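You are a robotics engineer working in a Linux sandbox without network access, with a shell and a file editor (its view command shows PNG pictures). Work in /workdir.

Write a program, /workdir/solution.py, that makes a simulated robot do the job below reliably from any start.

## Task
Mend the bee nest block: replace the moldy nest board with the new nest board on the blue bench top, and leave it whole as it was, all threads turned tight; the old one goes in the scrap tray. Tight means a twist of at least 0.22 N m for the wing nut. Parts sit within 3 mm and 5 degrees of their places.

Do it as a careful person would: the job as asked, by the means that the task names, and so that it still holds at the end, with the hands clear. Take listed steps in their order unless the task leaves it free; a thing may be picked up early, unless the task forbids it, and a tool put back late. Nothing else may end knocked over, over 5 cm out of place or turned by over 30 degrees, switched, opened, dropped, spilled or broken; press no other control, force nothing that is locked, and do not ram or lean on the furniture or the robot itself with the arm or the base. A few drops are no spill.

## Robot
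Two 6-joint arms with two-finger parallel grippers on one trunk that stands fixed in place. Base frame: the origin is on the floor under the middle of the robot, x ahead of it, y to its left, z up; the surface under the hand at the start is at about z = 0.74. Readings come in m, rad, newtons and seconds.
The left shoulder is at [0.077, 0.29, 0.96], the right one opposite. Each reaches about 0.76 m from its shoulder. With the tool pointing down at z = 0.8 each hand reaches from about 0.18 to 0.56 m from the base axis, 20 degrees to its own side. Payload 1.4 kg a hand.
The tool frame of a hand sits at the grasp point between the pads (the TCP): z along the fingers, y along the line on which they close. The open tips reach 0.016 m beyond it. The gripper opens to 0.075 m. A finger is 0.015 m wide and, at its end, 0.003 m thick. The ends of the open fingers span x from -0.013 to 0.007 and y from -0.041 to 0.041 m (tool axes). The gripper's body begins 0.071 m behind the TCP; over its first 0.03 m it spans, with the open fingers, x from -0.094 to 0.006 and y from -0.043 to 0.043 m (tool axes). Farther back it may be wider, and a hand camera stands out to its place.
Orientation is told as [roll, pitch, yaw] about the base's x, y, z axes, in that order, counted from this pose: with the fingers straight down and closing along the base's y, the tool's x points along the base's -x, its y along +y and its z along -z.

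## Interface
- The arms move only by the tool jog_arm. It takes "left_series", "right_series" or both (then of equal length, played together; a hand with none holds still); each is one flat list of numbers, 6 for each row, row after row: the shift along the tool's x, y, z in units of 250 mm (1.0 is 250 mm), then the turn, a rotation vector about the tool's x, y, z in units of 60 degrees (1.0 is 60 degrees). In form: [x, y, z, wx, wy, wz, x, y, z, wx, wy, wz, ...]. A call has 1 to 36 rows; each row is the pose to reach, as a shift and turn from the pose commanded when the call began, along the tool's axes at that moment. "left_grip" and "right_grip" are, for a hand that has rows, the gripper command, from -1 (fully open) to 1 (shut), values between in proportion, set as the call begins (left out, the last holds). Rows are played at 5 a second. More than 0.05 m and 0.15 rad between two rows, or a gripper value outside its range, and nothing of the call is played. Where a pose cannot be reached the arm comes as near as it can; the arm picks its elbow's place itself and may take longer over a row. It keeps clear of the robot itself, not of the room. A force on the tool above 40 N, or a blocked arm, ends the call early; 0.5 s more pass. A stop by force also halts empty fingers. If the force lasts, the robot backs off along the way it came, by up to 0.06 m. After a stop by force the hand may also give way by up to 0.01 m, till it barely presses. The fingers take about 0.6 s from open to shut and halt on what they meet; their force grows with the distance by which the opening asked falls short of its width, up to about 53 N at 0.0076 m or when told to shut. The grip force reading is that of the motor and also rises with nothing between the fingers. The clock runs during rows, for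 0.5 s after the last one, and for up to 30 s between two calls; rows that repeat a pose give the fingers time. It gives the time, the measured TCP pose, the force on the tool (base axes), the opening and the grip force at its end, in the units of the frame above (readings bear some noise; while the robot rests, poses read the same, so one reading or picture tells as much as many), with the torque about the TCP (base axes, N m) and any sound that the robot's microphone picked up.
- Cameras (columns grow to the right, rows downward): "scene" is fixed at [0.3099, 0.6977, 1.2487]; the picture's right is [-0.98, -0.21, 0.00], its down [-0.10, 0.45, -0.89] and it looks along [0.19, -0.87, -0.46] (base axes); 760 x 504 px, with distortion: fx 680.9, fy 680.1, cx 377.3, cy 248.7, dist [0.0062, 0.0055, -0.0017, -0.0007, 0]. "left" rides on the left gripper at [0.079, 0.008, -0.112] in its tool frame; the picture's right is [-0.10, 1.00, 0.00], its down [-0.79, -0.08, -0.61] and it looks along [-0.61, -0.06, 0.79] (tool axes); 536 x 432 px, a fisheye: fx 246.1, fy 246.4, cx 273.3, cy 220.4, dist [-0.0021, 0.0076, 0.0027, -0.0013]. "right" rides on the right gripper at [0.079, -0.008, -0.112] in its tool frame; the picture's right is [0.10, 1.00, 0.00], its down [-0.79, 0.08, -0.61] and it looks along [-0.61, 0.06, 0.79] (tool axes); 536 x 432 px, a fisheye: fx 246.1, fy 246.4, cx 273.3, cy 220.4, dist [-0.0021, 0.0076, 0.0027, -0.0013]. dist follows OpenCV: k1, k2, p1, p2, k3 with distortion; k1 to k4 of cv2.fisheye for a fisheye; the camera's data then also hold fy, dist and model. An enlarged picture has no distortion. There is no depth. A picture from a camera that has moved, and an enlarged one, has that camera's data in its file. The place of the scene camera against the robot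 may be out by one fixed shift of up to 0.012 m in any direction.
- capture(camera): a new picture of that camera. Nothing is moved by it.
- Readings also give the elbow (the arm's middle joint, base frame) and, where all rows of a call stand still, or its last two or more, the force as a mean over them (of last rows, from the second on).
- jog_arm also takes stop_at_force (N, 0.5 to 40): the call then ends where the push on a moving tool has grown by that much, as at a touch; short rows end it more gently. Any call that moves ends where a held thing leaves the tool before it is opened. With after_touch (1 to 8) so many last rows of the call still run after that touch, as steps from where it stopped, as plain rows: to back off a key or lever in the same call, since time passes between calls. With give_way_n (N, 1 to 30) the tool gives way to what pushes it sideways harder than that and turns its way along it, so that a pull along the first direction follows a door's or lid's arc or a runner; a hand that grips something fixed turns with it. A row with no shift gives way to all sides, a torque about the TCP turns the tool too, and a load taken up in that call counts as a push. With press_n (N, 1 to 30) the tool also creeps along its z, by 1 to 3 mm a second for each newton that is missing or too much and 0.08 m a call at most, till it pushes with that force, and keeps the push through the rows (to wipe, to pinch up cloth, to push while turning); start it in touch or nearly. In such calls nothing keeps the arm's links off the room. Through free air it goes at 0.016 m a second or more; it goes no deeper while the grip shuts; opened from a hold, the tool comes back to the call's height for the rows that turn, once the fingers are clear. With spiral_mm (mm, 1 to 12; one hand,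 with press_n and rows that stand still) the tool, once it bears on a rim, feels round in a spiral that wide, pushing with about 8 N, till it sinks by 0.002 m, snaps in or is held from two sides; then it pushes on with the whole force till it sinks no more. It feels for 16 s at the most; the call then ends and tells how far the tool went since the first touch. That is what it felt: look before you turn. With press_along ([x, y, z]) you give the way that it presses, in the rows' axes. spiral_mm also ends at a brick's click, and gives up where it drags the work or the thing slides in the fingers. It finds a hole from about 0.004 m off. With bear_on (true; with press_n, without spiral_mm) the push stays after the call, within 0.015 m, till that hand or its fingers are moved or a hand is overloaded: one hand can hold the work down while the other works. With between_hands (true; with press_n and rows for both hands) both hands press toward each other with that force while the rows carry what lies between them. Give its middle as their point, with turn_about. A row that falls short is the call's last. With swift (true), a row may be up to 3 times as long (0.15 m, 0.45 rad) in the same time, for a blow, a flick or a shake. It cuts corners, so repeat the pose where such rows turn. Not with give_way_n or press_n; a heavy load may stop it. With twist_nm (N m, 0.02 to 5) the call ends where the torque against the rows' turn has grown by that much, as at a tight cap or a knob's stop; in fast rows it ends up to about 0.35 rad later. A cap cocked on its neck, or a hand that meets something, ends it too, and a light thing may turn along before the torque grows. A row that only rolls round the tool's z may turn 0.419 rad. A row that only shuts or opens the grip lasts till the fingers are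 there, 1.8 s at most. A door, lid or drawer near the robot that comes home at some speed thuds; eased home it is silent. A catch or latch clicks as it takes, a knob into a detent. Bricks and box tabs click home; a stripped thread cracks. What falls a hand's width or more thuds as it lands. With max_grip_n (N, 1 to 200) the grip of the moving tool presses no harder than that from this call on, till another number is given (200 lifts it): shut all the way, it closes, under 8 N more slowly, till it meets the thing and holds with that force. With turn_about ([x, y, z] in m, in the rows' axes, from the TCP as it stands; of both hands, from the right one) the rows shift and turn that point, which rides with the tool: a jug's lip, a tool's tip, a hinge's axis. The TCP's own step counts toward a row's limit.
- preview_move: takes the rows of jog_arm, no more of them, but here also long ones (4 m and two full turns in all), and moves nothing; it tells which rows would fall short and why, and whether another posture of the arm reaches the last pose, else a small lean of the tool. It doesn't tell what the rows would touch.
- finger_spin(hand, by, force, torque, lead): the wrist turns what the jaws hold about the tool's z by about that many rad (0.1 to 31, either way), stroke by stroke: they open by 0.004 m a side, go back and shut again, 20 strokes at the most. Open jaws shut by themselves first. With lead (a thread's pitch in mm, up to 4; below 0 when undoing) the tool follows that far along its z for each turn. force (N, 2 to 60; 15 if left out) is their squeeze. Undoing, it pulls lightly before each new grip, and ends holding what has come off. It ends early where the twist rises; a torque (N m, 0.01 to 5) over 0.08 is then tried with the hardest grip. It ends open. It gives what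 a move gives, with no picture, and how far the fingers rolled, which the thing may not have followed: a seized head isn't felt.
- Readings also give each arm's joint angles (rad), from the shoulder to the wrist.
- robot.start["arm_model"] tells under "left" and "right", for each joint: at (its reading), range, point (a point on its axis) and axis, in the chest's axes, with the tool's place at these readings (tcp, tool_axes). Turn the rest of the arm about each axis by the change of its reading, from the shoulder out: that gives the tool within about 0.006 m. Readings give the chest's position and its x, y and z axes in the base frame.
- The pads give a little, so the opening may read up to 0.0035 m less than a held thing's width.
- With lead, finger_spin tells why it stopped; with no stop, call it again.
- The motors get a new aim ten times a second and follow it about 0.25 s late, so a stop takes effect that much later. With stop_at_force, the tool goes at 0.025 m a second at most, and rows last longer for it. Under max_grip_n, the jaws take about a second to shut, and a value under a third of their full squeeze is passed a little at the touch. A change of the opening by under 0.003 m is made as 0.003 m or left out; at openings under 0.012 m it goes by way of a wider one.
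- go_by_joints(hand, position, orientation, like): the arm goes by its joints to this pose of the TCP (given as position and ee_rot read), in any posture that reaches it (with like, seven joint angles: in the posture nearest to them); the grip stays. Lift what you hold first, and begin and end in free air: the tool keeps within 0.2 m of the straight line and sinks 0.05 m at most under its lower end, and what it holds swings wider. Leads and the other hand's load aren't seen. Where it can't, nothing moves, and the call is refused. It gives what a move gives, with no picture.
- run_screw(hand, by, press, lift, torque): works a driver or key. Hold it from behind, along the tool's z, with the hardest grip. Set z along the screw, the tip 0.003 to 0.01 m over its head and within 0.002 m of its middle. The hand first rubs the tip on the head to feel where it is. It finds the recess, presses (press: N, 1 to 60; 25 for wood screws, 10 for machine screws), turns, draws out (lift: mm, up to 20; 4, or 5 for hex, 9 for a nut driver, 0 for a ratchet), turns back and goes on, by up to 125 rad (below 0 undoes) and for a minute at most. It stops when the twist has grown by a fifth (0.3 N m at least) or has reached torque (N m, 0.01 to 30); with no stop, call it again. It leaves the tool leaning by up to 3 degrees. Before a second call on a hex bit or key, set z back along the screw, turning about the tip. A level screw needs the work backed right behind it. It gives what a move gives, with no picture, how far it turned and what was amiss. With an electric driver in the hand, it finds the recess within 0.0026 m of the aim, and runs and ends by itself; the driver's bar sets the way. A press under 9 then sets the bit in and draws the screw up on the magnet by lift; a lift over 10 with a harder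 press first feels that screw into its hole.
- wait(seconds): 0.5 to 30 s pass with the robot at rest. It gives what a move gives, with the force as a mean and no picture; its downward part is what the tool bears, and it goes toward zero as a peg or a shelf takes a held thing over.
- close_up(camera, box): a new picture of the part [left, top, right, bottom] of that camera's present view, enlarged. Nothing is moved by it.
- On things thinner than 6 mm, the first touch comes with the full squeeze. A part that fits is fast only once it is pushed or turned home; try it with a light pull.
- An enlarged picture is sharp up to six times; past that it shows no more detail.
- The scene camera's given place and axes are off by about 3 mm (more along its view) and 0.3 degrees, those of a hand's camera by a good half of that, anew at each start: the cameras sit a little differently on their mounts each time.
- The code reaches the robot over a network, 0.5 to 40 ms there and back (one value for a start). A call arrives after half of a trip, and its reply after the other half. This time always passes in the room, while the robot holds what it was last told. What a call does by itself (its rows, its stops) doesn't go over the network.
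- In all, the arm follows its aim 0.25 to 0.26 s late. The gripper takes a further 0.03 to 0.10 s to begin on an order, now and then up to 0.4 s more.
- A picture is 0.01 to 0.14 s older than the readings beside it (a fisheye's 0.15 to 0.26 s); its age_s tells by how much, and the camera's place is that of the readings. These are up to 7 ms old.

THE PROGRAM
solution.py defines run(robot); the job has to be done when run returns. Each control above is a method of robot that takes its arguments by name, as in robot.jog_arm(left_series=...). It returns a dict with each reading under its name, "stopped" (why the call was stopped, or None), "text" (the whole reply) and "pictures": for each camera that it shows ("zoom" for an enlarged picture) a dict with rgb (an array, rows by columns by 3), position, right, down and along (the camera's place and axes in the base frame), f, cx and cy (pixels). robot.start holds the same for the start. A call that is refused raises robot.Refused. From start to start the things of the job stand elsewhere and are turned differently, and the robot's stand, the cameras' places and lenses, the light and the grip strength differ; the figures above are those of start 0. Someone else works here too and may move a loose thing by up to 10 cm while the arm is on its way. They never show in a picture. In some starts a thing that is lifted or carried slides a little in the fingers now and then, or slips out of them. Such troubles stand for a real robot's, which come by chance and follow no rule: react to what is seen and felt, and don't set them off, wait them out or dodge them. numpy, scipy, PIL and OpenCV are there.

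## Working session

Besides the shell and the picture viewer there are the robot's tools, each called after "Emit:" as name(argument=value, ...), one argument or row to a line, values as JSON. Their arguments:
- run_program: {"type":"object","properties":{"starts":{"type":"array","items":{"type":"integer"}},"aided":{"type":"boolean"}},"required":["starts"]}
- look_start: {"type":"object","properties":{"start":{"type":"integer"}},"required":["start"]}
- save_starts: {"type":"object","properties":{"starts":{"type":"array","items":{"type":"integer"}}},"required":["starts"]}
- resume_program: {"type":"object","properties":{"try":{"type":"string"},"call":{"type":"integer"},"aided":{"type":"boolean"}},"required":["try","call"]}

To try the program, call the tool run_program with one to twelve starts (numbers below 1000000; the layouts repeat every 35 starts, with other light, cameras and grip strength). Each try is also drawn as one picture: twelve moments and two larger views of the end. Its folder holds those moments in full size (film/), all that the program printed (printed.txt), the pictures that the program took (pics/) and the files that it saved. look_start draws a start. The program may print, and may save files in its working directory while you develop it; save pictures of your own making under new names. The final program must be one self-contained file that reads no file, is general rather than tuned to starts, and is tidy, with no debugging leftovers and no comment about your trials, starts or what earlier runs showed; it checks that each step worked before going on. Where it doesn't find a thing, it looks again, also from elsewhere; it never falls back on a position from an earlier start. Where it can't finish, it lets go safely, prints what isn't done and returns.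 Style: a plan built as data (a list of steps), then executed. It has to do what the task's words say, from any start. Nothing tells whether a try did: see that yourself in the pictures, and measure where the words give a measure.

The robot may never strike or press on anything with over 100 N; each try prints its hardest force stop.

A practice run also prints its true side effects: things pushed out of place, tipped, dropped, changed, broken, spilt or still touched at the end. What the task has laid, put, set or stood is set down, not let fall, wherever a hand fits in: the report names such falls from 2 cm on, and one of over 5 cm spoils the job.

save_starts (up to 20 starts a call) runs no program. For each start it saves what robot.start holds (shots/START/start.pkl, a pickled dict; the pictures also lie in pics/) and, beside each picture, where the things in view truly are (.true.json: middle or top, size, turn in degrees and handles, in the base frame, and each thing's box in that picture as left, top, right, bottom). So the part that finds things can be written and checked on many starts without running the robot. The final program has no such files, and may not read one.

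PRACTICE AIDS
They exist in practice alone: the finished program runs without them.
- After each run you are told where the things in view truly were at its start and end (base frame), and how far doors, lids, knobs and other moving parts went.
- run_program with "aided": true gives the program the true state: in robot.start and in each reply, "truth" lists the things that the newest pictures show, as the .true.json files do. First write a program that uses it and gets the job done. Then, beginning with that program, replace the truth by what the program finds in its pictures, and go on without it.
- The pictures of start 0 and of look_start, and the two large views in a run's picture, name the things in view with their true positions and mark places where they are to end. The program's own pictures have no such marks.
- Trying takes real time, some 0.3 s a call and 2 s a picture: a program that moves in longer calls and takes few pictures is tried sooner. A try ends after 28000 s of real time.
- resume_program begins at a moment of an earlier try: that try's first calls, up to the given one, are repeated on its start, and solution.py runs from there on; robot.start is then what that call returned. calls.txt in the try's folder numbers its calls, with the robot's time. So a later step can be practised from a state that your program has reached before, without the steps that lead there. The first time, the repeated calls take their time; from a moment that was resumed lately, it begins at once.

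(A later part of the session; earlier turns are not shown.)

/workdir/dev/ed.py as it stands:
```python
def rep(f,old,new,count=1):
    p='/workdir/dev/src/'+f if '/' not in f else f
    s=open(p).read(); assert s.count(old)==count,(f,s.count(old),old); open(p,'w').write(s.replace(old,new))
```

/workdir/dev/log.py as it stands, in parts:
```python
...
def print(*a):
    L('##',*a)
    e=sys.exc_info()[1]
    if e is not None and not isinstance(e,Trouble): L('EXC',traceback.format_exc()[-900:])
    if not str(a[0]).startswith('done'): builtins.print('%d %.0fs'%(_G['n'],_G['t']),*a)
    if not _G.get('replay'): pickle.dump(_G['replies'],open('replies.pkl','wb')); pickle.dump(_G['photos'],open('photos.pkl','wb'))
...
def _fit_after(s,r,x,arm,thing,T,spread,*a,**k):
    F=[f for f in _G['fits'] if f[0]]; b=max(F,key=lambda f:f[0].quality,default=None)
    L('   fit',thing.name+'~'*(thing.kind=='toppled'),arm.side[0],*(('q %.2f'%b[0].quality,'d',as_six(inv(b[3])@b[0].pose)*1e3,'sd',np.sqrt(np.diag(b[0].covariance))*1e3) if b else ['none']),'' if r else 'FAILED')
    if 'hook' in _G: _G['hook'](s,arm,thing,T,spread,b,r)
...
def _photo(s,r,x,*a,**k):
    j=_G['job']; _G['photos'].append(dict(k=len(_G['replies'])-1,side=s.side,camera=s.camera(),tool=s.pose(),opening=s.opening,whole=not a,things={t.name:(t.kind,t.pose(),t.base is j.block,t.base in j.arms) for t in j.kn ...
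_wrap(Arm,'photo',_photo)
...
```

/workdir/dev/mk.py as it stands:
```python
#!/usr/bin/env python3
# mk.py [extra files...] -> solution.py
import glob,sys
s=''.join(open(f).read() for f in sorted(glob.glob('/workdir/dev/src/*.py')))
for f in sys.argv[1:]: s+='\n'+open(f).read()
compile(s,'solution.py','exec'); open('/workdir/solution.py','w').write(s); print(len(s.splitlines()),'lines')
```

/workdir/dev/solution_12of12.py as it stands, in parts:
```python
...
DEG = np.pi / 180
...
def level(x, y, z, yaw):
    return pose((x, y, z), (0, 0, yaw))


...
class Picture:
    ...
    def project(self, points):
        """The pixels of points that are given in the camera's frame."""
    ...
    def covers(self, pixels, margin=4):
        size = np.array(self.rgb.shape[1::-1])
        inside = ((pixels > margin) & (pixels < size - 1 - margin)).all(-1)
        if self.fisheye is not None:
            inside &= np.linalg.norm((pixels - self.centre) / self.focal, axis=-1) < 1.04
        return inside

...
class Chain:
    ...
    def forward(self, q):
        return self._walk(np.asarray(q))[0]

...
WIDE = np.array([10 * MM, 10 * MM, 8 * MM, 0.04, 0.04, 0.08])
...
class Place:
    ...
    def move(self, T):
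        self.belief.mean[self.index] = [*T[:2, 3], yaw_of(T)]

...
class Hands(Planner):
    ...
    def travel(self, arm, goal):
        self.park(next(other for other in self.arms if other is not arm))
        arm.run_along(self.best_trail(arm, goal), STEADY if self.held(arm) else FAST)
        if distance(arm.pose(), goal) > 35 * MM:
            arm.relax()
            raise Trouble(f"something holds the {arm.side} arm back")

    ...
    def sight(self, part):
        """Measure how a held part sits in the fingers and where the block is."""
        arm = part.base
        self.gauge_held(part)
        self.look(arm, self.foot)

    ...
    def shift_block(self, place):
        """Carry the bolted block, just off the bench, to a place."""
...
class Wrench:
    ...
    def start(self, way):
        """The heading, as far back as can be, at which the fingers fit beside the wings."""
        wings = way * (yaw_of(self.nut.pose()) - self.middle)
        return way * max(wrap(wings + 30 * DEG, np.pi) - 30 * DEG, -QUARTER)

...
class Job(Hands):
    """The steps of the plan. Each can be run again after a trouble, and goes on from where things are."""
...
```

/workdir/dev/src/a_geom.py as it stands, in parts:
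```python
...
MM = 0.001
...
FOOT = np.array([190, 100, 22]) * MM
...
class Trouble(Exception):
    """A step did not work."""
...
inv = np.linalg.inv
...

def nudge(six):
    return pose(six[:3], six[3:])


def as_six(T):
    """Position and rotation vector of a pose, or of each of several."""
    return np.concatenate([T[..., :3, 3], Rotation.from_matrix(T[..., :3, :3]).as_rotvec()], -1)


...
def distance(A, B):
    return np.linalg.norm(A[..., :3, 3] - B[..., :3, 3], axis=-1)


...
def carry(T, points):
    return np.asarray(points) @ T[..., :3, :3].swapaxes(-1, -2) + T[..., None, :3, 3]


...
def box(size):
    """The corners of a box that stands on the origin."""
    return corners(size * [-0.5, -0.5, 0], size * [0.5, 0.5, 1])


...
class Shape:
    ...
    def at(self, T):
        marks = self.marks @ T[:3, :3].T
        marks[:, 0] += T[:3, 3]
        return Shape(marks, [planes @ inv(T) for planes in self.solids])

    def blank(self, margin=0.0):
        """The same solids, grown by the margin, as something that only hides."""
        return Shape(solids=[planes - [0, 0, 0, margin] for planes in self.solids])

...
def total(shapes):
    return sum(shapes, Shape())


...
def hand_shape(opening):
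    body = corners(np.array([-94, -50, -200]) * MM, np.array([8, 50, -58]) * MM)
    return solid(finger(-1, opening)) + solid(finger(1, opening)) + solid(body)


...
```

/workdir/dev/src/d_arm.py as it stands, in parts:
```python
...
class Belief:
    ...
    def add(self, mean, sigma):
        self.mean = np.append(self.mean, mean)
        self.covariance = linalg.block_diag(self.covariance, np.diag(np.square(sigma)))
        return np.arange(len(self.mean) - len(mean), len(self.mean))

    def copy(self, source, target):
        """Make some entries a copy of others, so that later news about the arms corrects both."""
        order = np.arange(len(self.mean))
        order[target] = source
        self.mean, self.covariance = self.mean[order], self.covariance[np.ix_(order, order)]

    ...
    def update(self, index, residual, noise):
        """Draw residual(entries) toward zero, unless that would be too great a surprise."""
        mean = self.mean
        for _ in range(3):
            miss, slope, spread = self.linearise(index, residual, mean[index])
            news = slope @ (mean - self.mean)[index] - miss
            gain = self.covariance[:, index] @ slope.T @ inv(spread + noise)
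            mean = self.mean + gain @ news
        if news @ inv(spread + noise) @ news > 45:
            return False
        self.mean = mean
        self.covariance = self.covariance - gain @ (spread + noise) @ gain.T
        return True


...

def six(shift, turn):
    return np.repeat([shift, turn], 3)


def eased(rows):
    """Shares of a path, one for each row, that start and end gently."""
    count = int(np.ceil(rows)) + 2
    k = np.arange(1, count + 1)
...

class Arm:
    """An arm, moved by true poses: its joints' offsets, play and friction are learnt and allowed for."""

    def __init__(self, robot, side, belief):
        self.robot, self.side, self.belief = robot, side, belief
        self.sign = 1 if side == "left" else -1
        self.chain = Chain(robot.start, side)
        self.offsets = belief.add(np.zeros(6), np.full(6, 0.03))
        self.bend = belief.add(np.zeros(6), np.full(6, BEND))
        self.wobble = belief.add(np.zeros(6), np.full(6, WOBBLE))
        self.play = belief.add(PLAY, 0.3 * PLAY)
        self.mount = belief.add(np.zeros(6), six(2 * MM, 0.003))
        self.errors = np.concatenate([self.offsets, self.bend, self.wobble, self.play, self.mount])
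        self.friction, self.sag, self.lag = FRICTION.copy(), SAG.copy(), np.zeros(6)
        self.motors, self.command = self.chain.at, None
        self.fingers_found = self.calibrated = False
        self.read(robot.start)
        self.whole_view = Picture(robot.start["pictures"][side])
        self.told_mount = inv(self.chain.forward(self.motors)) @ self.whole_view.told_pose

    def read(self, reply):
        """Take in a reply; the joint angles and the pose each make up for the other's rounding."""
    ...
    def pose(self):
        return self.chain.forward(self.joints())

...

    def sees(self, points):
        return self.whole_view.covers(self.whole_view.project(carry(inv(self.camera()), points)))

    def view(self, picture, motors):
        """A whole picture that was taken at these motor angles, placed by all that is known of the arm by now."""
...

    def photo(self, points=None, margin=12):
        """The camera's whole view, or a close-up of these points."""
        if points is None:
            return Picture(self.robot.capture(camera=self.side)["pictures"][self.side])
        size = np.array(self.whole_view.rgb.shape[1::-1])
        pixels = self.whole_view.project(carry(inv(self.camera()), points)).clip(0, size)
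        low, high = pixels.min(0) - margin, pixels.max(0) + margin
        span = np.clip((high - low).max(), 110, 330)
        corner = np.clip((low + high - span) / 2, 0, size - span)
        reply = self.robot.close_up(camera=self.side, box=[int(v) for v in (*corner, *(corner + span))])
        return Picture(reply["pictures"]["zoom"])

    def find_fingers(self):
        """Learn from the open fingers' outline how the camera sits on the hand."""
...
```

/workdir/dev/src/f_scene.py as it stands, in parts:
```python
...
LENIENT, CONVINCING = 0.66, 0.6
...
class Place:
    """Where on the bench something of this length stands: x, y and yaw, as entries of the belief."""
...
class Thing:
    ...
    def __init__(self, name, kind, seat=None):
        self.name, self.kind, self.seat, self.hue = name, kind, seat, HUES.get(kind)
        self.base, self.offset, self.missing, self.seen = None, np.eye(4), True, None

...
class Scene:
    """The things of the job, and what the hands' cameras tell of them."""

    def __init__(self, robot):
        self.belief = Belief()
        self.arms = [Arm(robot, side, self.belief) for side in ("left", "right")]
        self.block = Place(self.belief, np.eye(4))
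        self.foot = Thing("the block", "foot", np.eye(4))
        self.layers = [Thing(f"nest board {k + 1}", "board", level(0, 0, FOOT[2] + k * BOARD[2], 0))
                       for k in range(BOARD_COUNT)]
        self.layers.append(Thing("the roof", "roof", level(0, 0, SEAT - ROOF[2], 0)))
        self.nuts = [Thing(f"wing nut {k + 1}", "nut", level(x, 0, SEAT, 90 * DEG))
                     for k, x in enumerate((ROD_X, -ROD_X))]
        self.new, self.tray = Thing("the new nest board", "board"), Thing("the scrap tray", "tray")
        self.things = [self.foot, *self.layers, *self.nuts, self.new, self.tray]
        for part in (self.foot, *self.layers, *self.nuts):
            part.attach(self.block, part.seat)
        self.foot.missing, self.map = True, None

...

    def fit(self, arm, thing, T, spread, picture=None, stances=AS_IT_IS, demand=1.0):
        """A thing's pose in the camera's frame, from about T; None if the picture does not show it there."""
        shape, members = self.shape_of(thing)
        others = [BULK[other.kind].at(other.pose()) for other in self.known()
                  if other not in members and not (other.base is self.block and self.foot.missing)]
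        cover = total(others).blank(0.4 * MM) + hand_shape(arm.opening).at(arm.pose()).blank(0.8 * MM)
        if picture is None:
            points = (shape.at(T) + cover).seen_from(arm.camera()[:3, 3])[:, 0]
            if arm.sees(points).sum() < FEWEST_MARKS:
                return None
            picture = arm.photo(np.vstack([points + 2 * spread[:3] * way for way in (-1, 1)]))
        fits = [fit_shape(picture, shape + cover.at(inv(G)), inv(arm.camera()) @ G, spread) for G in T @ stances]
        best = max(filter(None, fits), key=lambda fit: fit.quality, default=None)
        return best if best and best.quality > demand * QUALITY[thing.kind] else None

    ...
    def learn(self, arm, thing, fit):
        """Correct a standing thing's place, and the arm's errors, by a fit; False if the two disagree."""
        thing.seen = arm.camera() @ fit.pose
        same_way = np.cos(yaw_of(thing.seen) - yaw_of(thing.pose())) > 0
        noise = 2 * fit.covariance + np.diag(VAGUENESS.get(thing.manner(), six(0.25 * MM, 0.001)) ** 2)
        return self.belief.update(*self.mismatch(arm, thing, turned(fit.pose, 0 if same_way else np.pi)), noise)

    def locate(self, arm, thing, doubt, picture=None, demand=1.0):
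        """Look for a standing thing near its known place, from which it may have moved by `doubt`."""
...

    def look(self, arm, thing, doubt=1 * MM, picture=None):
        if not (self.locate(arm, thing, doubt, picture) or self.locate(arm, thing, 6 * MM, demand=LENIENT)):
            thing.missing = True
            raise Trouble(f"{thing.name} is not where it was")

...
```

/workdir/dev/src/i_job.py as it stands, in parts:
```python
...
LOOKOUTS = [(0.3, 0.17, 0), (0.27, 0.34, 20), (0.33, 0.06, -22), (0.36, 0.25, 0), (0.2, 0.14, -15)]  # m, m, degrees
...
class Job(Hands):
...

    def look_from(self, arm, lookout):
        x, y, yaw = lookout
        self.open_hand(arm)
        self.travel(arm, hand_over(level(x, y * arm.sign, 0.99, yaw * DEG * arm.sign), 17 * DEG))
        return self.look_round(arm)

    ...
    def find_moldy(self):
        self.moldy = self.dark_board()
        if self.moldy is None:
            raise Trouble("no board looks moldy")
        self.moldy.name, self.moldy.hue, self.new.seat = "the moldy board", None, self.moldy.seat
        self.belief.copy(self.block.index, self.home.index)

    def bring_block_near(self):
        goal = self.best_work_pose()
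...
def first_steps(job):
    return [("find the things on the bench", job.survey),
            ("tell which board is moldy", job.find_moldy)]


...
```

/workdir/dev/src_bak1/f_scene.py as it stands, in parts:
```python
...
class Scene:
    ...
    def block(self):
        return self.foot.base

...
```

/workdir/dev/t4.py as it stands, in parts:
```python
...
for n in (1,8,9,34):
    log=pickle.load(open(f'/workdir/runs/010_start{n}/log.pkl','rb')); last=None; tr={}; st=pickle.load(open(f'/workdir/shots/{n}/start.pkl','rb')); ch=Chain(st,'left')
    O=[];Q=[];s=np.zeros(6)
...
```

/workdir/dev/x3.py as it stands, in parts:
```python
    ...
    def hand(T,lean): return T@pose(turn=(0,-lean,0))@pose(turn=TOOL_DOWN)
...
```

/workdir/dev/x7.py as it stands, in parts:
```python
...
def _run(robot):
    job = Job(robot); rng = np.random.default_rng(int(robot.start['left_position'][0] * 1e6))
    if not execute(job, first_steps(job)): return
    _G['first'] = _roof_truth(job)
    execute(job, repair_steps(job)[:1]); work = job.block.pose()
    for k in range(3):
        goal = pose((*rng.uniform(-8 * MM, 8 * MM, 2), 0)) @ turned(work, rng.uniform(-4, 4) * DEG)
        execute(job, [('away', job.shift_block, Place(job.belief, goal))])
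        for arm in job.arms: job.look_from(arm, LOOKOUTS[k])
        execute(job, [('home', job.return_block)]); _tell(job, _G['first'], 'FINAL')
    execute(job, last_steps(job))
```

```bash
cd /workdir/runs; for s in 141 145 147 148 150 143; do echo == $s; grep ERR 029_start$s/log.txt | cut -c13-; done; grep -n -B22 -m1 "ERR home" 029_start148/log.txt | cut -c1-200
```

```text
== 141
ERR away believed [0.3 8.1 0.8] true [1.2 7.7 1. ] diff [ 0.9 -0.4  0.2]
ERR home believed [-0.4  1.  -0.1] true [0.9 0.5 0. ] diff [ 1.3 -0.5  0.1]
ERR FINAL believed [-0.4  1.  -0.1] true [0.9 0.5 0. ] diff [ 1.3 -0.5  0.1]
ERR away believed [-2.6 -8.6 -3.8] true [-1.6 -9.1 -4. ] diff [ 1.  -0.4 -0.2]
ERR home believed [-0.4 -1.7 -0. ] true [-0.3 -1.4  0. ] diff [0.  0.3 0. ]
ERR FINAL believed [-0.4 -1.7 -0. ] true [-0.3 -1.4  0. ] diff [0.  0.3 0. ]
ERR away believed [ 3.   7.  -2.5] true [ 4.  7. -3.] diff [ 1.   0.  -0.5]
ERR home believed [-0.1  1.5  0. ] true [1.7 1.  0. ] diff [ 1.8 -0.5 -0. ]
ERR FINAL believed [-0.1  1.5  0. ] true [1.7 1.  0. ] diff [ 1.8 -0.5 -0. ]
== 145
ERR away believed [-9.8 18.9  0.1] true [-5.9 17.3  0. ] diff [ 4.  -1.6 -0.1]
ERR away believed [-6.9 28.2  2.9] true [-2.6 28.1  3. ] diff [ 4.3 -0.1  0.1]
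ERR home believed [-0.5 -0.8  0.1] true [ 0.9 -1.8  0. ] diff [ 1.4 -0.9 -0.1]
ERR FINAL believed [-0.5 -0.8  0.1] true [ 0.9 -1.8  0. ] diff [ 1.4 -0.9 -0.1]
ERR away believed [-16.1  21.6   2. ] true [-13.1  20.2   2. ] diff [ 3.  -1.4 -0. ]
ERR home believed [-0.5 -0.9  0. ] true [-0.4 -1.4  0. ] diff [ 0.1 -0.5 -0. ]
ERR FINAL believed [-0.5 -0.9  0. ] true [-0.4 -1.4  0. ] diff [ 0.1 -0.5 -0. ]
ERR away believed [-10.1  22.9   0. ] true [-7.4 22.2  0. ] diff [ 2.7 -0.8 -0. ]
ERR home believed [-0.7 -0.3 -0. ] true [ 0.5 -0.9  0. ] diff [ 1.2 -0.6  0. ]
ERR FINAL believed [-0.7 -0.3 -0. ] true [ 0.5 -0.9  0. ] diff [ 1.2 -0.6  0. ]
== 147
ERR away believed [-4.4 -5.6  0.2] true [-2.7 -9.5  0. ] diff [ 1.6 -3.9 -0.2]
ERR home believed [-0.4 -0.9 -0.2] true [ 0.6 -3.1  0. ] diff [ 1.  -2.2  0.2]
ERR FINAL believed [-0.4 -0.9 -0.2] true [ 0.6 -3.1  0. ] diff [ 1.  -2.2  0.2]
ERR away believed [-5.8 -3.2  3.2] true [-3.8 -5.5  4. ] diff [ 2.  -2.3  0.8]
ERR home believed [-0.7 -0.7 -0.1] true [-0.4 -1.4  0. ] diff [ 0.3 -0.7  0.1]
ERR FINAL believed [-0.7 -0.7 -0.1] true [-0.4 -1.4  0. ] diff [ 0.3 -0.7  0.1]
ERR away believed [-2.1 -0.3  0.2] true [-0.4 -1.4  0. ] diff [ 1.7 -1.1 -0.2]
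ERR FINAL believed [-1.8 -0.1  0.3] true [-0.4 -1.4  0. ] diff [ 1.4 -1.3 -0.3]
== 148
ERR away believed [-8.7  2.2 -0.6] true [-6.   2.1  0. ] diff [ 2.7 -0.1  0.6]
ERR home believed [0.6 1.4 0. ] true [1.7 1.1 0. ] diff [ 1.1 -0.4 -0. ]
ERR FINAL believed [0.6 1.4 0. ] true [1.7 1.1 0. ] diff [ 1.1 -0.4 -0. ]
ERR away believed [-5.8 -2.6  2.1] true [-5.1 -3.2  2. ] diff [ 0.7 -0.6 -0.1]
ERR home believed [-0.1  1.7 -0.4] true [-0.2  2.2  0. ] diff [-0.1  0.5  0.4]
ERR FINAL believed [-0.1  1.7 -0.4] true [-0.2  2.2  0. ] diff [-0.1  0.5  0.4]
ERR away believed [-4.8  5.4 -0.5] true [-4.   4.6  0. ] diff [ 0.8 -0.9  0.5]
ERR home believed [ 0.2  1.4 -0.1] true [0.3 1.4 0. ] diff [ 0.2 -0.   0.1]
ERR FINAL believed [ 0.2  1.4 -0.1] true [0.3 1.4 0. ] diff [ 0.2 -0.   0.1]
== 150
ERR away believed [-17.7  47.2  -0. ] true [-19.1  44.6   0. ] diff [-1.4 -2.6  0. ]
ERR away believed [-21.9  47.5   2.1] true [-23.2  45.6   2. ] diff [-1.4 -1.9 -0.1]
ERR home believed [-2.2  2.   0. ] true [-2.7  0.7  0. ] diff [-0.6 -1.3 -0. ]
ERR home believed [ 0.4 -0.4  0. ] true [ 0.2 -2.2  0. ] diff [-0.2 -1.8 -0. ]
ERR FINAL believed [ 0.4 -0.4  0. ] true [ 0.2 -2.2  0. ] diff [-0.2 -1.8 -0. ]
ERR away believed [-22.9  45.    2.3] true [-24.7  42.3   2. ] diff [-1.8 -2.7 -0.3]
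ERR home believed [-0.4  1.   0.1] true [-0.9 -0.5  0. ] diff [-0.5 -1.5 -0.1]
ERR FINAL believed [-0.4  1.   0.1] true [-0.9 -0.5  0. ] diff [-0.5 -1.5 -0.1]
ERR away believed [-17.7  45.6  -2.5] true [-19.3  43.3  -3. ] diff [-1.6 -2.3 -0.5]
ERR home believed [-0.8  0.3 -0. ] true [-0.5  0.9  0. ] diff [0.3 0.5 0. ]
ERR FINAL believed [-0.8  0.3 -0. ] true [-0.5  0.9  0. ] diff [0.3 0.5 0. ]
== 143
ERR away believed [ 1.8 -7.   3.4] true [ 3.2 -7.4  4. ] diff [ 1.4 -0.4  0.6]
ERR home believed [ 0.  -0.2  0.1] true [2.2 0.1 0. ] diff [ 2.2  0.4 -0.1]
ERR FINAL believed [ 0.  -0.2  0.1] true [2.2 0.1 0. ] diff [ 2.2  0.4 -0.1]
ERR away believed [-3.1  3.5 -1.1] true [-1.2  4.  -1. ] diff [1.9 0.4 0.1]
ERR home believed [-0.3  1.4  0.2] true [1.2 1.9 0. ] diff [ 1.5  0.4 -0.2]
ERR FINAL believed [-0.3  1.4  0.2] true [1.2 1.9 0. ] diff [ 1.5  0.4 -0.2]
ERR away believed [4.9 1.  4. ] true [6.2 1.3 4. ] diff [ 1.3  0.3 -0. ]
ERR home believed [0.  1.2 0.1] true [1.7 1.  0. ] diff [ 1.7 -0.2 -0.1]
ERR FINAL believed [0.  1.2 0.1] true [1.7 1.  0. ] diff [ 1.7 -0.2 -0.1]
66-  51   67.2    fit the block r q 0.80 d [ 2.   0.9  0.9  1.5 -2.3  3.6] sd [0.3 0.1 0.3 1.  1.7 0.8] 
67-  51   67.2    learn (399.3 19.7 740.0 | 57.6 t0.0) TRUE d[ 0.7 11.3 -0.5] yaw 2 tilt 0 
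68-  51   67.2  spot? the block right True (399.3 19.7 740.0 | 57.6 t0.0) TRUE d[ 0.7 11.3 -0.5] yaw 2 tilt 0
69-  53   76.0   travel l (400.0 18.6 904.6 | -122.3 t172.0) err [ 1.7  0.3 -0.3 -2.2 -2.1  2. ]
70-  54   76.0    fit the block l q 0.80 d [ 1.   0.4  0.3  1.  -0.  -0.9] sd [0.1 0.1 0.2 1.1 0.8 0.9] 
71-  54   76.0    learn (399.5 20.2 740.0 | 57.5 t0.0) TRUE d[ 0.5 10.8 -0.5] yaw 2 tilt 0 
72-  55   78.1     line l go [ -1.4   0.7 -25.5] err [-0.1  0.1  0.4 -0.2  0.7 -0.7]
73-  56   78.1    fit the block l q 0.77 d [-0.3 -0.8  0.6 -1.6  0.5  2. ] sd [0.1 0.1 0.2 1.3 0.8 1. ] 
74-  56   78.1    learn (399.7 19.9 740.0 | 57.6 t0.0) TRUE d[ 0.3 11.1 -0.5] yaw 2 tilt 0 
75-  57   80.1     line l go [  0.5  -0.6 -21.9] err [ 0.5 -0.2  0.7 -0.3  0.7 -0.4]
76-  58   80.1    fit the block l q 0.72 d [-0.  -0.9  0.5 -2.6  0.3 -1.4] sd [0.1 0.1 0.2 1.5 0.8 1.1] 
77-  58   80.1    learn (399.8 19.8 740.0 | 57.5 t0.0) TRUE d[ 0.2 11.2 -0.5] yaw 2 tilt 0 
78-  59   81.6     grip 0 -> 57.0 F 58.6 moved [-0.4  0.3 -0.3  0.8  1.2 -0. ]
79-  60   83.3     line l go [0. 0. 5.] err [-1.5  1.  -2.7  4.   6.6 -0. ]
80-  61   84.8     line l go [6.1 3.4 2.7] err [-2.1  2.5 -2.4  5.5 10.  -0.1]
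81-  62   86.4     line l go [ 2.1 -2.5  0.4] err [ 0.3  0.8 -2.1  1.5  1.8 -0.1]
82-  63   87.9     line l go [-0.3 -0.8  2.1] err [-0.2  0.6 -1.7  2.1  2.5  0.6]
83-  64   89.6     line l go [ 0.2 -0.6 -3.3] err [-0.3  0.9  1.2  4.7  2.2  0.5]
84-  65   91.0     grip 75 -> 75.0 F 0.1 moved [-0.4  0.3 -0.7  0.6  1.   0. ]
85-  66   93.3     line l go [ 0.  0. 45.] err [ 0.3 -0.2 -1.1  0.7  1.2 -0.1]
86-  67   93.3    fit the block l q 0.79 d [-0.4  0.5  0.2  0.9  0.3 -0. ] sd [0.1 0.1 0.3 1.4 0.8 1. ] 
87-  67   93.3    learn (403.5 25.5 740.0 | 58.0 t0.0) TRUE d[ 1.5 11.5 -0.5] yaw 2 tilt 0 
88:  67   93.3 ERR home believed [0.6 1.4 0. ] true [1.7 1.1 0. ] diff [ 1.1 -0.4 -0. ]
```

```bash
cd /workdir/dev && cat ed.py && python3 - <<'EOF'
from ed import rep
rep('d_arm.py','''class Arm:
    """An arm, moved by true poses: its joints' offsets, play and friction are learnt and allowed for."""

    def __init__(self, robot, side, belief):
        self.robot, self.side, self.belief = robot, side, belief
        self.sign = 1 if side == "left" else -1
''','''class Arm(Viewer):
    """An arm, moved by true poses: its joints' offsets, play and friction are learnt and allowed for."""

    def __init__(self, robot, side, belief):
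        super().__init__(robot, side, belief)
        self.side, self.sign = side, 1 if side == "left" else -1
''')
rep('d_arm.py','''        self.whole_view = Picture(robot.start["pictures"][side])
''','')
rep('d_arm.py','''    def sees(self, points):
        return self.whole_view.covers(self.whole_view.project(carry(inv(self.camera()), points)))

''','')
photo='''    def photo(self, points=None, margin=12):
        """The camera's whole view, or a close-up of these points."""
        if points is None:
            return Picture(self.robot.capture(camera=self.side)["pictures"][self.side])
        size = np.array(self.whole_view.rgb.shape[1::-1])
        pixels = self.whole_view.project(carry(inv(self.camera()), points)).clip(0, size)
        low, high = pixels.min(0) - margin, pixels.max(0) + margin
        span = np.clip((high - low).max(), 110, 330)
        corner = np.clip((low + high - span) / 2, 0, size - span)
        reply = self.robot.close_up(camera=self.side, box=[int(v) for v in (*corner, *(corner + span))])
        return Picture(reply["pictures"]["zoom"])

'''
rep('d_arm.py',photo,'')
s=open('src/c_chain.py').read()
s+='''

class Viewer:
    """Whatever has a camera. `errors` are the entries of the belief on which the camera's pose depends."""

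    def __init__(self, robot, name, belief):
        self.robot, self.name, self.belief = robot, name, belief
        self.whole_view = Picture(robot.start["pictures"][name])

    def sees(self, points):
        return self.whole_view.covers(self.whole_view.project(carry(inv(self.camera()), points)))

'''+photo.replace('self.side','self.name')+'''
class Onlooker(Viewer):
    """The fixed camera. Its own place is only roughly known, but it shows very well how far a thing has moved."""

    def __init__(self, robot, belief):
        super().__init__(robot, "scene", belief)
        self.errors = belief.add(np.zeros(6), six(10 * MM, 0.006))

    def camera(self, errors=None):
        return self.whole_view.told_pose @ nudge(self.belief.mean[self.errors] if errors is None else errors)
'''
open('src/c_chain.py','w').write(s)
rep('d_arm.py','''def six(shift, turn):
    return np.repeat([shift, turn], 3)


''','')
rep('a_geom.py','''def nudge(six):
    return pose(six[:3], six[3:])
''','''def six(shift, turn):
    return np.repeat([shift, turn], 3)


def nudge(change):
    return pose(change[:3], change[3:])
''')
# scene: any viewer
s=open('src/f_scene.py').read()
a=s.index('    def fit(self, arm'); b=s.index('    def look(self, arm')
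part=s[a:b].replace('hand_shape(arm.opening).at(arm.pose()).blank(0.8 * MM)','@@').replace('arm.','viewer.').replace('(self, arm,','(self, viewer,').replace('(arm, ','(viewer, ').replace("the arm's errors","the viewer's errors")
part=part.replace('        cover = total(others).blank(0.4 * MM) + @@','''        hands = [hand_shape(arm.opening).at(arm.pose()) for arm in self.arms]
        cover = total(others).blank(0.4 * MM) + total(hands).blank(0.8 * MM)''')
s=s[:a]+part+s[b:]
s=s.replace('''for side in ("left", "right")]
''','''for side in ("left", "right")]
        self.onlooker = Onlooker(robot, self.belief)
''').replace("and what the hands' cameras tell of them","and what the cameras tell of them")
open('src/f_scene.py','w').write(s)
rep('i_job.py','''        self.belief.copy(self.block.index, self.home.index)

''','''
    def watch_block(self):
        """Measure the block with the fixed camera, which looks at it under the left hand."""
        self.look_from(self.arms[0], LOOKOUTS[0])
        self.locate(self.onlooker, self.foot, 0, demand=LENIENT)

    def note_home(self):
        self.watch_block()
        self.belief.copy(self.block.index, self.home.index)

''')
rep('i_job.py','''        for _ in range(3):
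            if np.abs(carry(self.block.pose(), box(FOOT)) - carry(self.home.pose(), box(FOOT))).max() < 2.5 * MM:
                return
            self.shift_block(self.home)
        if distance(self.block.pose(), self.home.pose()) > 15 * MM:
            raise Trouble("the block is not back in its place")
''','''        """Put the block where it stood at first, each time allowing for half of the last miss."""
        seats, allowance = np.array([nut.seat for nut in self.nuts]), np.zeros(6)
        for k in range(6):
            self.watch_block()
            off = distance(self.block.pose() @ seats, self.home.pose() @ seats).max()
            if off < 2 * MM or k == 5:
                break
            if k and off < 8 * MM:
                allowance += as_six(inv(self.block.pose()) @ self.home.pose()) / 2
            self.shift_block(Place(self.belief, self.home.pose() @ nudge(allowance)))
        if off > 15 * MM:
            raise Trouble("the block is not back in its place")
''')
rep('i_job.py','''            ("tell which board is moldy", job.find_moldy)]''','''            ("tell which board is moldy", job.find_moldy),
            ("note where the block stands", job.note_home)]''')
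EOF
sed -i 's/arm\.side\[0\],\*((/arm.name[0],*((/; s/side=s\.side,camera=s\.camera()/side=s.name,camera=s.camera()/' log.py
sed -i "s/_wrap(Hands, 'shift_block'.*/_wrap(Job, 'watch_block', lambda s, r, x: 'first' in _G and _tell(s, _G['first'], 'watch'))/" x7.py
diff <(cat src_bak6/f_scene.py) src/f_scene.py; awk 'length>120' src/*.py; python3 mk.py log.py x7.py; python3 -c "
import pickle,glob,numpy as np
for f in sorted(glob.glob('/workdir/shots/*/start.pkl'))[:40]:
    p=pickle.load(open(f,'rb'))['pictures']['scene']; print(f.split('/')[-2],np.round(p['position'],2),np.round(p['along'],2),round(p['f']),p.get('model'))
"
```

```text
def rep(f,old,new,count=1):
    p='/workdir/dev/src/'+f if '/' not in f else f
    s=open(p).read(); assert s.count(old)==count,(f,s.count(old),old); open(p,'w').write(s.replace(old,new))
70c70
<     """The things of the job, and what the hands' cameras tell of them."""
---
>     """The things of the job, and what the cameras tell of them."""
74a75
>         self.onlooker = Onlooker(robot, self.belief)
142c143
<     def fit(self, arm, thing, T, spread, picture=None, stances=AS_IT_IS, demand=1.0):
---
>     def fit(self, viewer, thing, T, spread, picture=None, stances=AS_IT_IS, demand=1.0):
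147c148,149
<         cover = total(others).blank(0.4 * MM) + hand_shape(arm.opening).at(arm.pose()).blank(0.8 * MM)
---
>         hands = [hand_shape(arm.opening).at(arm.pose()) for arm in self.arms]
>         cover = total(others).blank(0.4 * MM) + total(hands).blank(0.8 * MM)
149,150c151,152
<             points = (shape.at(T) + cover).seen_from(arm.camera()[:3, 3])[:, 0]
<             if arm.sees(points).sum() < FEWEST_MARKS:
---
>             points = (shape.at(T) + cover).seen_from(viewer.camera()[:3, 3])[:, 0]
>             if viewer.sees(points).sum() < FEWEST_MARKS:
152,153c154,155
<             picture = arm.photo(np.vstack([points + 2 * spread[:3] * way for way in (-1, 1)]))
<         fits = [fit_shape(picture, shape + cover.at(inv(G)), inv(arm.camera()) @ G, spread) for G in T @ stances]
---
>             picture = viewer.photo(np.vstack([points + 2 * spread[:3] * way for way in (-1, 1)]))
>         fits = [fit_shape(picture, shape + cover.at(inv(G)), inv(viewer.camera()) @ G, spread) for G in T @ stances]
157c159
<     def mismatch(self, arm, thing, seen):
---
>     def mismatch(self, viewer, thing, seen):
159,160c161,162
<         return (np.append(arm.errors, thing.base.index),
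<                 lambda x: as_six(inv(arm.camera(x[:-3]) @ seen) @ thing.base.pose(x[-3:]) @ thing.offset))
---
>         return (np.append(viewer.errors, thing.base.index),
>                 lambda x: as_six(inv(viewer.camera(x[:-3]) @ seen) @ thing.base.pose(x[-3:]) @ thing.offset))
162,164c164,166
<     def learn(self, arm, thing, fit):
<         """Correct a standing thing's place, and the arm's errors, by a fit; False if the two disagree."""
<         thing.seen = arm.camera() @ fit.pose
---
>     def learn(self, viewer, thing, fit):
>         """Correct a standing thing's place, and the viewer's errors, by a fit; False if the two disagree."""
>         thing.seen = viewer.camera() @ fit.pose
167c169
<         return self.belief.update(*self.mismatch(arm, thing, turned(fit.pose, 0 if same_way else np.pi)), noise)
---
>         return self.belief.update(*self.mismatch(viewer, thing, turned(fit.pose, 0 if same_way else np.pi)), noise)
169c171
<     def locate(self, arm, thing, doubt, picture=None, demand=1.0):
---
>     def locate(self, viewer, thing, doubt, picture=None, demand=1.0):
172c174
<         index, miss = self.mismatch(arm, thing, inv(arm.camera()) @ thing.pose())
---
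>         index, miss = self.mismatch(viewer, thing, inv(viewer.camera()) @ thing.pose())
176,177c178,179
<         fit = self.fit(arm, thing, thing.pose(), spread, picture, demand=demand)
<         return fit is not None and self.learn(arm, thing, fit)
---
>         fit = self.fit(viewer, thing, thing.pose(), spread, picture, demand=demand)
>         return fit is not None and self.learn(viewer, thing, fit)
2187 lines
0 [0.31 0.7  1.25] [ 0.19 -0.87 -0.46] 681 radial
1 [-0.09  1.07  1.19] [ 0.43 -0.87 -0.25] 681 radial
10 [0.17 0.65 1.1 ] [ 0.36 -0.9  -0.25] 633 radial
11 [-0.13  1.04  1.32] [ 0.42 -0.83 -0.37] 681 radial
12 [-0.01  0.63  1.07] [ 0.48 -0.84 -0.23] 681 radial
13 [-0.2   0.99  1.13] [ 0.5  -0.85 -0.19] 681 radial
14 [-0.1   1.05  1.26] [ 0.49 -0.8  -0.33] 681 radial
15 [0.05 0.98 1.35] [ 0.34 -0.85 -0.39] 681 radial
16 [0.02 0.78 1.11] [ 0.6  -0.76 -0.26] 681 radial
17 [-0.31  0.82  1.34] [ 0.65 -0.65 -0.39] 681 radial
18 [0.29 0.88 1.24] [ 0.24 -0.87 -0.44] 581 radial
19 [0.12 0.71 1.09] [ 0.38 -0.89 -0.24] 632 radial
2 [-0.06  1.06  1.3 ] [ 0.4  -0.84 -0.36] 681 radial
20 [0.26 0.75 1.09] [ 0.18 -0.95 -0.24] 636 radial
21 [0.16 0.82 1.08] [ 0.32 -0.92 -0.23] 625 radial
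22 [-0.21  0.27  1.22] [ 0.8  -0.47 -0.36] 681 radial
23 [0.04 0.9  1.24] [ 0.37 -0.84 -0.4 ] 633 radial
24 [0.07 0.76 1.14] [ 0.47 -0.83 -0.28] 680 radial
25 [-0.15  0.91  1.19] [ 0.57 -0.78 -0.27] 681 radial
26 [0.08 1.07 1.25] [ 0.36 -0.87 -0.32] 681 radial
27 [-0.15 -0.72  1.2 ] [ 0.6   0.69 -0.4 ] 681 radial
28 [0.02 0.75 1.11] [ 0.54 -0.81 -0.23] 681 radial
29 [ 0.02 -0.73  1.08] [ 0.53  0.81 -0.26] 571 radial
3 [-0.03  1.07  1.36] [ 0.39 -0.81 -0.44] 681 radial
30 [0.27 0.67 1.26] [ 0.16 -0.87 -0.46] 681 radial
31 [0.11 0.62 1.18] [ 0.41 -0.83 -0.38] 681 radial
32 [0.01 0.81 1.1 ] [ 0.55 -0.8  -0.23] 681 radial
33 [-0.03  0.82  1.15] [ 0.58 -0.77 -0.29] 681 radial
34 [-0.08  1.39  1.44] [ 0.28 -0.88 -0.38] 681 radial
4 [0.24 0.74 1.16] [ 0.2  -0.91 -0.36] 643 radial
5 [ 0.02 -0.97  1.14] [ 0.44  0.87 -0.22] 681 radial
6 [0.11 0.68 1.09] [ 0.37 -0.89 -0.26] 681 radial
7 [0.16 1.05 1.34] [ 0.21 -0.88 -0.43] 681 radial
8 [0.1  0.77 1.09] [ 0.34 -0.89 -0.31] 681 radial
9 [0.17 1.16 1.13] [ 0.23 -0.95 -0.21] 681 radial
```

```bash
cd /workdir/dev && python3 mk.py >/dev/null && cat > t_scene.py <<'EOF'
import pickle,glob,json,sys,numpy as np,cv2
sys.path.insert(0,'/workdir'); from solution import *
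class R: pass
tiles=[]
for n in range(35):
    st=pickle.load(open(f'/workdir/shots/{n}/start.pkl','rb')); r=R(); r.start=st
    tr=json.load(open(glob.glob(f'/workdir/shots/{n}/pics/*scene.true.json')[0]))
    tr=tr if isinstance(tr,list) else tr.get('things',tr)
    roof=[t for t in tr if t['name'].startswith('roof')][0]
    c=roof.get('centre') or roof.get('middle')
    job=Job(r); job.foot.missing=False; job.block.move(level(c[0],c[1],0.74,(roof['yaw']+90)*DEG))
    o=job.onlooker
    fit=job.fit(o,job.foot,job.block.pose(),WIDE,o.whole_view,demand=0.1)
    print(n,np.round(st['left_position'],2),np.round(st['right_position'],2),'q %.2f'%fit.quality,np.round((o.camera()@fit.pose-job.block.pose())[:3,3]*1e3,1),np.round(np.sqrt(np.diag(fit.covariance))*1e3,1))
    p=o.whole_view.project(carry(inv(o.camera()),[c]))[0].astype(int)
    im=cv2.copyMakeBorder(np.asarray(st['pictures']['scene']['rgb']),100,100,100,100,0)[p[1]+50:p[1]+210,p[0]+10:p[0]+190].copy()
    cv2.putText(im,str(n),(3,14),0,.5,(255,255,0)); tiles.append(im)
cv2.imwrite('/workdir/dev/scene_tiles.png',np.vstack([np.hstack(tiles[k*7:k*7+7]) for k in range(5)])[...,::-1])
EOF
python3 t_scene.py
```

```text
0 [0.31 0.13 1.  ] [ 0.25 -0.11  1.03] q 0.75 [-13.8   2.5  -9.3] [0.7 0.5 0.6 2.4 2.1 2.3]
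1 [0.31 0.25 1.  ] [ 0.26 -0.08  1.  ] q 0.73 [-1.3  3.5  1.9] [1.  1.5 0.7 4.4 2.6 5.6]
2 [0.31 0.24 1.02] [ 0.27 -0.06  1.  ] q 0.72 [  3.5 -10.9  -9.5] [1.1 1.5 0.9 4.5 2.9 5.2]
3 [0.3  0.26 1.03] [ 0.27 -0.02  1.  ] q 0.73 [ 0.1 -2.6 -7.9] [1.  1.4 1.  4.5 3.  5. ]
4 [0.26 0.07 1.  ] [ 0.28 -0.18  1.03] q 0.73 [-0.3 -8.8 -4.2] [1.  0.8 0.6 3.2 2.3 3.5]
5 [0.28 0.18 1.  ] [ 0.27 -0.06  1.  ] q 0.77 [ 2.5  1.9 -7.3] [2.8 0.3 0.8 2.4 4.  2.2]
6 [0.27 0.04 1.  ] [ 0.34 -0.26  1.  ] q 0.72 [ 1.6  1.6 -3.6] [0.6 0.8 0.4 3.1 1.8 3.5]
7 [0.31 0.12 1.  ] [ 0.33 -0.22  1.  ] q 0.76 [ 2.   8.9 -5.9] [1.5 1.3 1.1 3.9 3.  4.2]
8 [0.3  0.15 1.  ] [ 0.31 -0.13  1.  ] q 0.76 [ 9.9  6.2 -7.5] [0.6 0.7 0.4 3.1 1.8 3.6]
9 [0.28 0.18 1.  ] [ 0.26 -0.09  1.03] q 0.75 [ -3.9  -8.2 -11.2] [1.4 1.3 0.6 4.  2.4 4.9]
10 [0.27 0.06 1.  ] [ 0.29 -0.17  1.  ] q 0.79 [-4.4  4.4 -8.9] [0.6 0.7 0.4 3.1 1.8 3.2]
11 [0.3  0.15 1.  ] [ 0.3  -0.14  1.  ] q 0.73 [-13.7  -7.5   0.6] [1.1 1.7 1.  4.8 3.  5.7]
12 [0.27 0.04 1.  ] [ 0.32 -0.23  1.  ] q 0.76 [ 3.8 -6.9 -7.1] [0.4 0.9 0.4 3.4 1.7 4.3]
13 [0.29 0.17 1.  ] [ 0.26 -0.09  1.  ] q 0.73 [-0.7 -2.1 -6.4] [0.7 1.5 0.5 4.4 2.3 6.1]
14 [0.3  0.15 1.  ] [ 0.27 -0.06  1.  ] q 0.77 [ 0.7  1.5 -6.7] [0.9 1.6 0.8 4.8 2.7 5.8]
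15 [0.26 0.07 1.  ] [ 0.3  -0.13  1.  ] q 0.71 [ -4.5  -5.2 -12.6] [1.2 1.5 1.1 4.5 3.1 5. ]
16 [0.33 0.22 1.  ] [ 0.27 -0.04  1.  ] q 0.71 [-0.7 -0.5 -8.2] [0.4 0.9 0.4 3.6 1.8 4. ]
17 [0.32 0.24 1.  ] [ 0.26 -0.09  1.02] q 0.70 [-1.4  0.3 -9.5] [0.4 1.6 0.9 5.2 2.8 5.3]
18 [0.29 0.26 1.  ] [ 0.27 -0.04  1.  ] q 0.73 [ 5.9  6.4 -4.6] [0.9 0.8 0.8 3.5 2.7 3.7]
19 [0.26 0.1  1.  ] [ 0.3  -0.16  1.  ] q 0.73 [ 5.3 -6.4 -4.7] [0.7 0.8 0.4 3.3 1.9 3.7]
20 [0.26 0.07 1.  ] [ 0.28 -0.17  1.  ] q 0.76 [ 5.3 -1.2 -8.4] [0.8 0.7 0.4 2.9 1.9 2.9]
21 [0.29 0.16 1.  ] [ 0.26 -0.07  1.  ] q 0.71 [ 3.3 -1.  -3.2] [0.8 0.7 0.4 3.1 1.9 3.3]
22 [0.26 0.08 1.  ] [ 0.28 -0.18  1.  ] q 0.81 [ 3.  -0.8 -3.4] [0.2 0.8 0.5 3.9 2.3 3.9]
23 [0.23 0.14 1.03] [ 0.27 -0.05  1.  ] q 0.74 [-8.6  4.2 -6.5] [0.8 1.1 0.7 4.  2.6 4.4]
24 [0.29 0.16 1.  ] [ 0.26 -0.08  1.  ] q 0.79 [-0.5  1.7 -9.8] [0.6 0.8 0.4 3.1 1.9 3.3]
25 [0.26 0.06 1.  ] [ 0.3  -0.15  1.  ] q 0.73 [ 5.8  1.8 -2.3] [0.8 1.7 0.7 4.9 2.6 6.4]
26 [0.3  0.15 1.  ] [ 0.3  -0.14  1.  ] q 0.73 [-9.6 -7.6 -1.8] [1.2 1.5 0.9 4.5 2.8 5.5]
27 [0.27 0.07 1.  ] [ 0.3  -0.16  1.02] q 0.78 [ 6.9 -1.7 -5.8] [1.5 0.3 0.8 2.  3.3 1.8]
28 [0.25 0.11 1.02] [ 0.3  -0.14  1.  ] q 0.76 [ 1.6 -0.6 -8.3] [0.5 0.9 0.4 3.5 1.9 4.3]
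29 [0.31 0.13 1.  ] [ 0.26 -0.09  1.  ] q 0.81 [-0.4 11.1 -5.7] [1.9 0.2 0.7 2.5 3.5 2.2]
30 [0.27 0.05 1.  ] [ 0.28 -0.17  1.  ] q 0.76 [-0.4 -8.9 -8.6] [0.8 0.6 0.7 2.7 2.3 2.6]
31 [0.27 0.06 1.  ] [ 0.31 -0.25  1.03] q 0.74 [ 2.2  2.4 -7.6] [0.6 0.7 0.5 3.  2.  3.1]
32 [0.32 0.23 1.  ] [ 0.27 -0.05  1.  ] q 0.76 [-3.8  6.  -9.1] [0.5 0.8 0.4 3.3 1.8 3.7]
33 [0.32 0.23 1.  ] [ 0.27 -0.05  1.  ] q 0.73 [-4.   0.8 -3.5] [0.5 1.  0.5 3.8 2.1 4.5]
34 [0.3  0.15 1.  ] [ 0.26 -0.1   1.03] q 0.76 [-3.7 -4.6 -1.2] [2.2 2.5 1.6 5.6 3.8 6.5]
```

View /workdir/dev/scene_tiles.png

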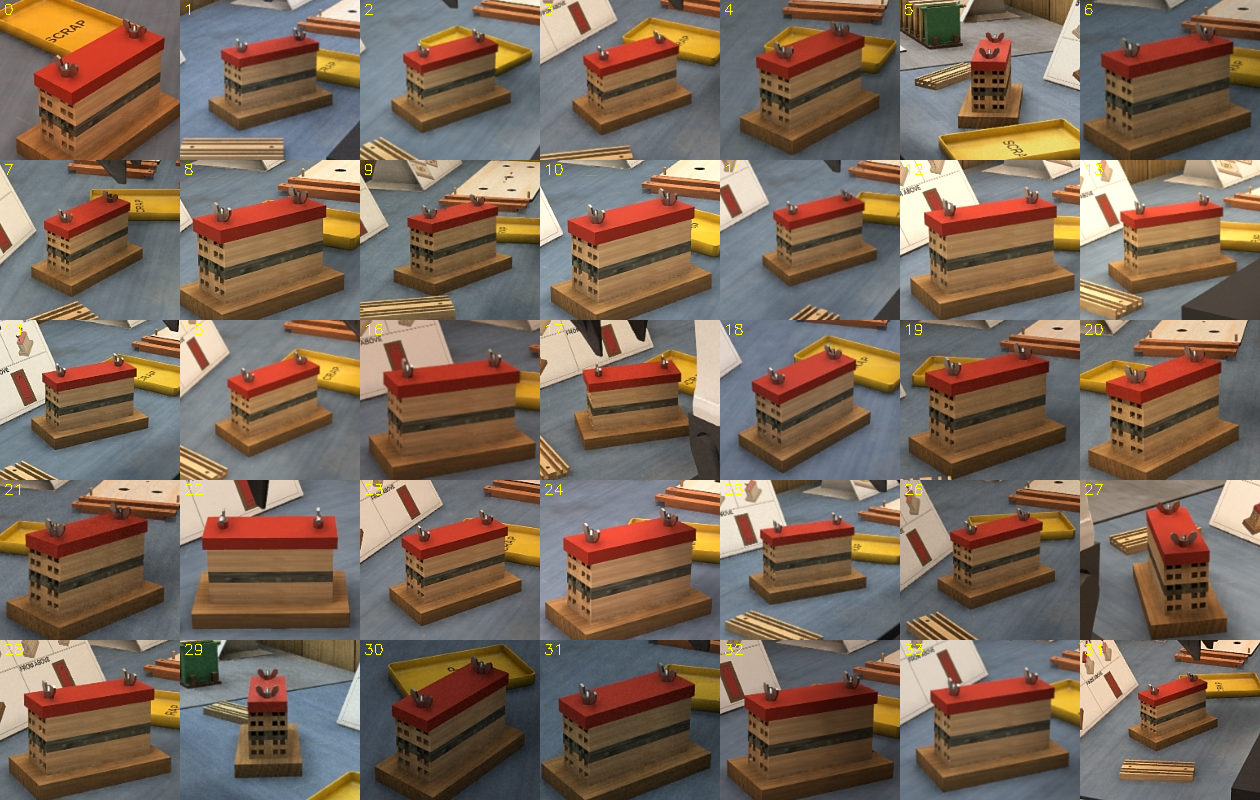

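```bash
cd /workdir/dev && python3 - <<'EOF'
from ed import rep
rep('d_arm.py','''        self.told_mount = inv(self.chain.forward(self.motors)) @ self.whole_view.told_pose
''','''        self.first_pose = self.chain.forward(self.motors)
        self.told_mount = inv(self.first_pose) @ self.whole_view.told_pose
''')
rep('i_job.py','''        """Measure the block with the fixed camera, which looks at it under the left hand."""
        self.look_from(self.arms[0], LOOKOUTS[0])
        self.locate(self.onlooker, self.foot, 0, demand=LENIENT)
''','''        """Measure the block with the fixed camera, with the nearer arm back where it was out of its sight."""
        arm = max(self.arms, key=lambda arm: arm.sign * self.onlooker.camera()[1, 3])
        self.travel(arm, arm.first_pose)
        self.locate(self.onlooker, self.foot, 0, demand=LENIENT)
''')
rep('i_job.py','if off < 2 * MM or k == 5','if off < 1.6 * MM or k == 5')
EOF
python3 mk.py log.py x7.py
```

```text
2189 lines
```

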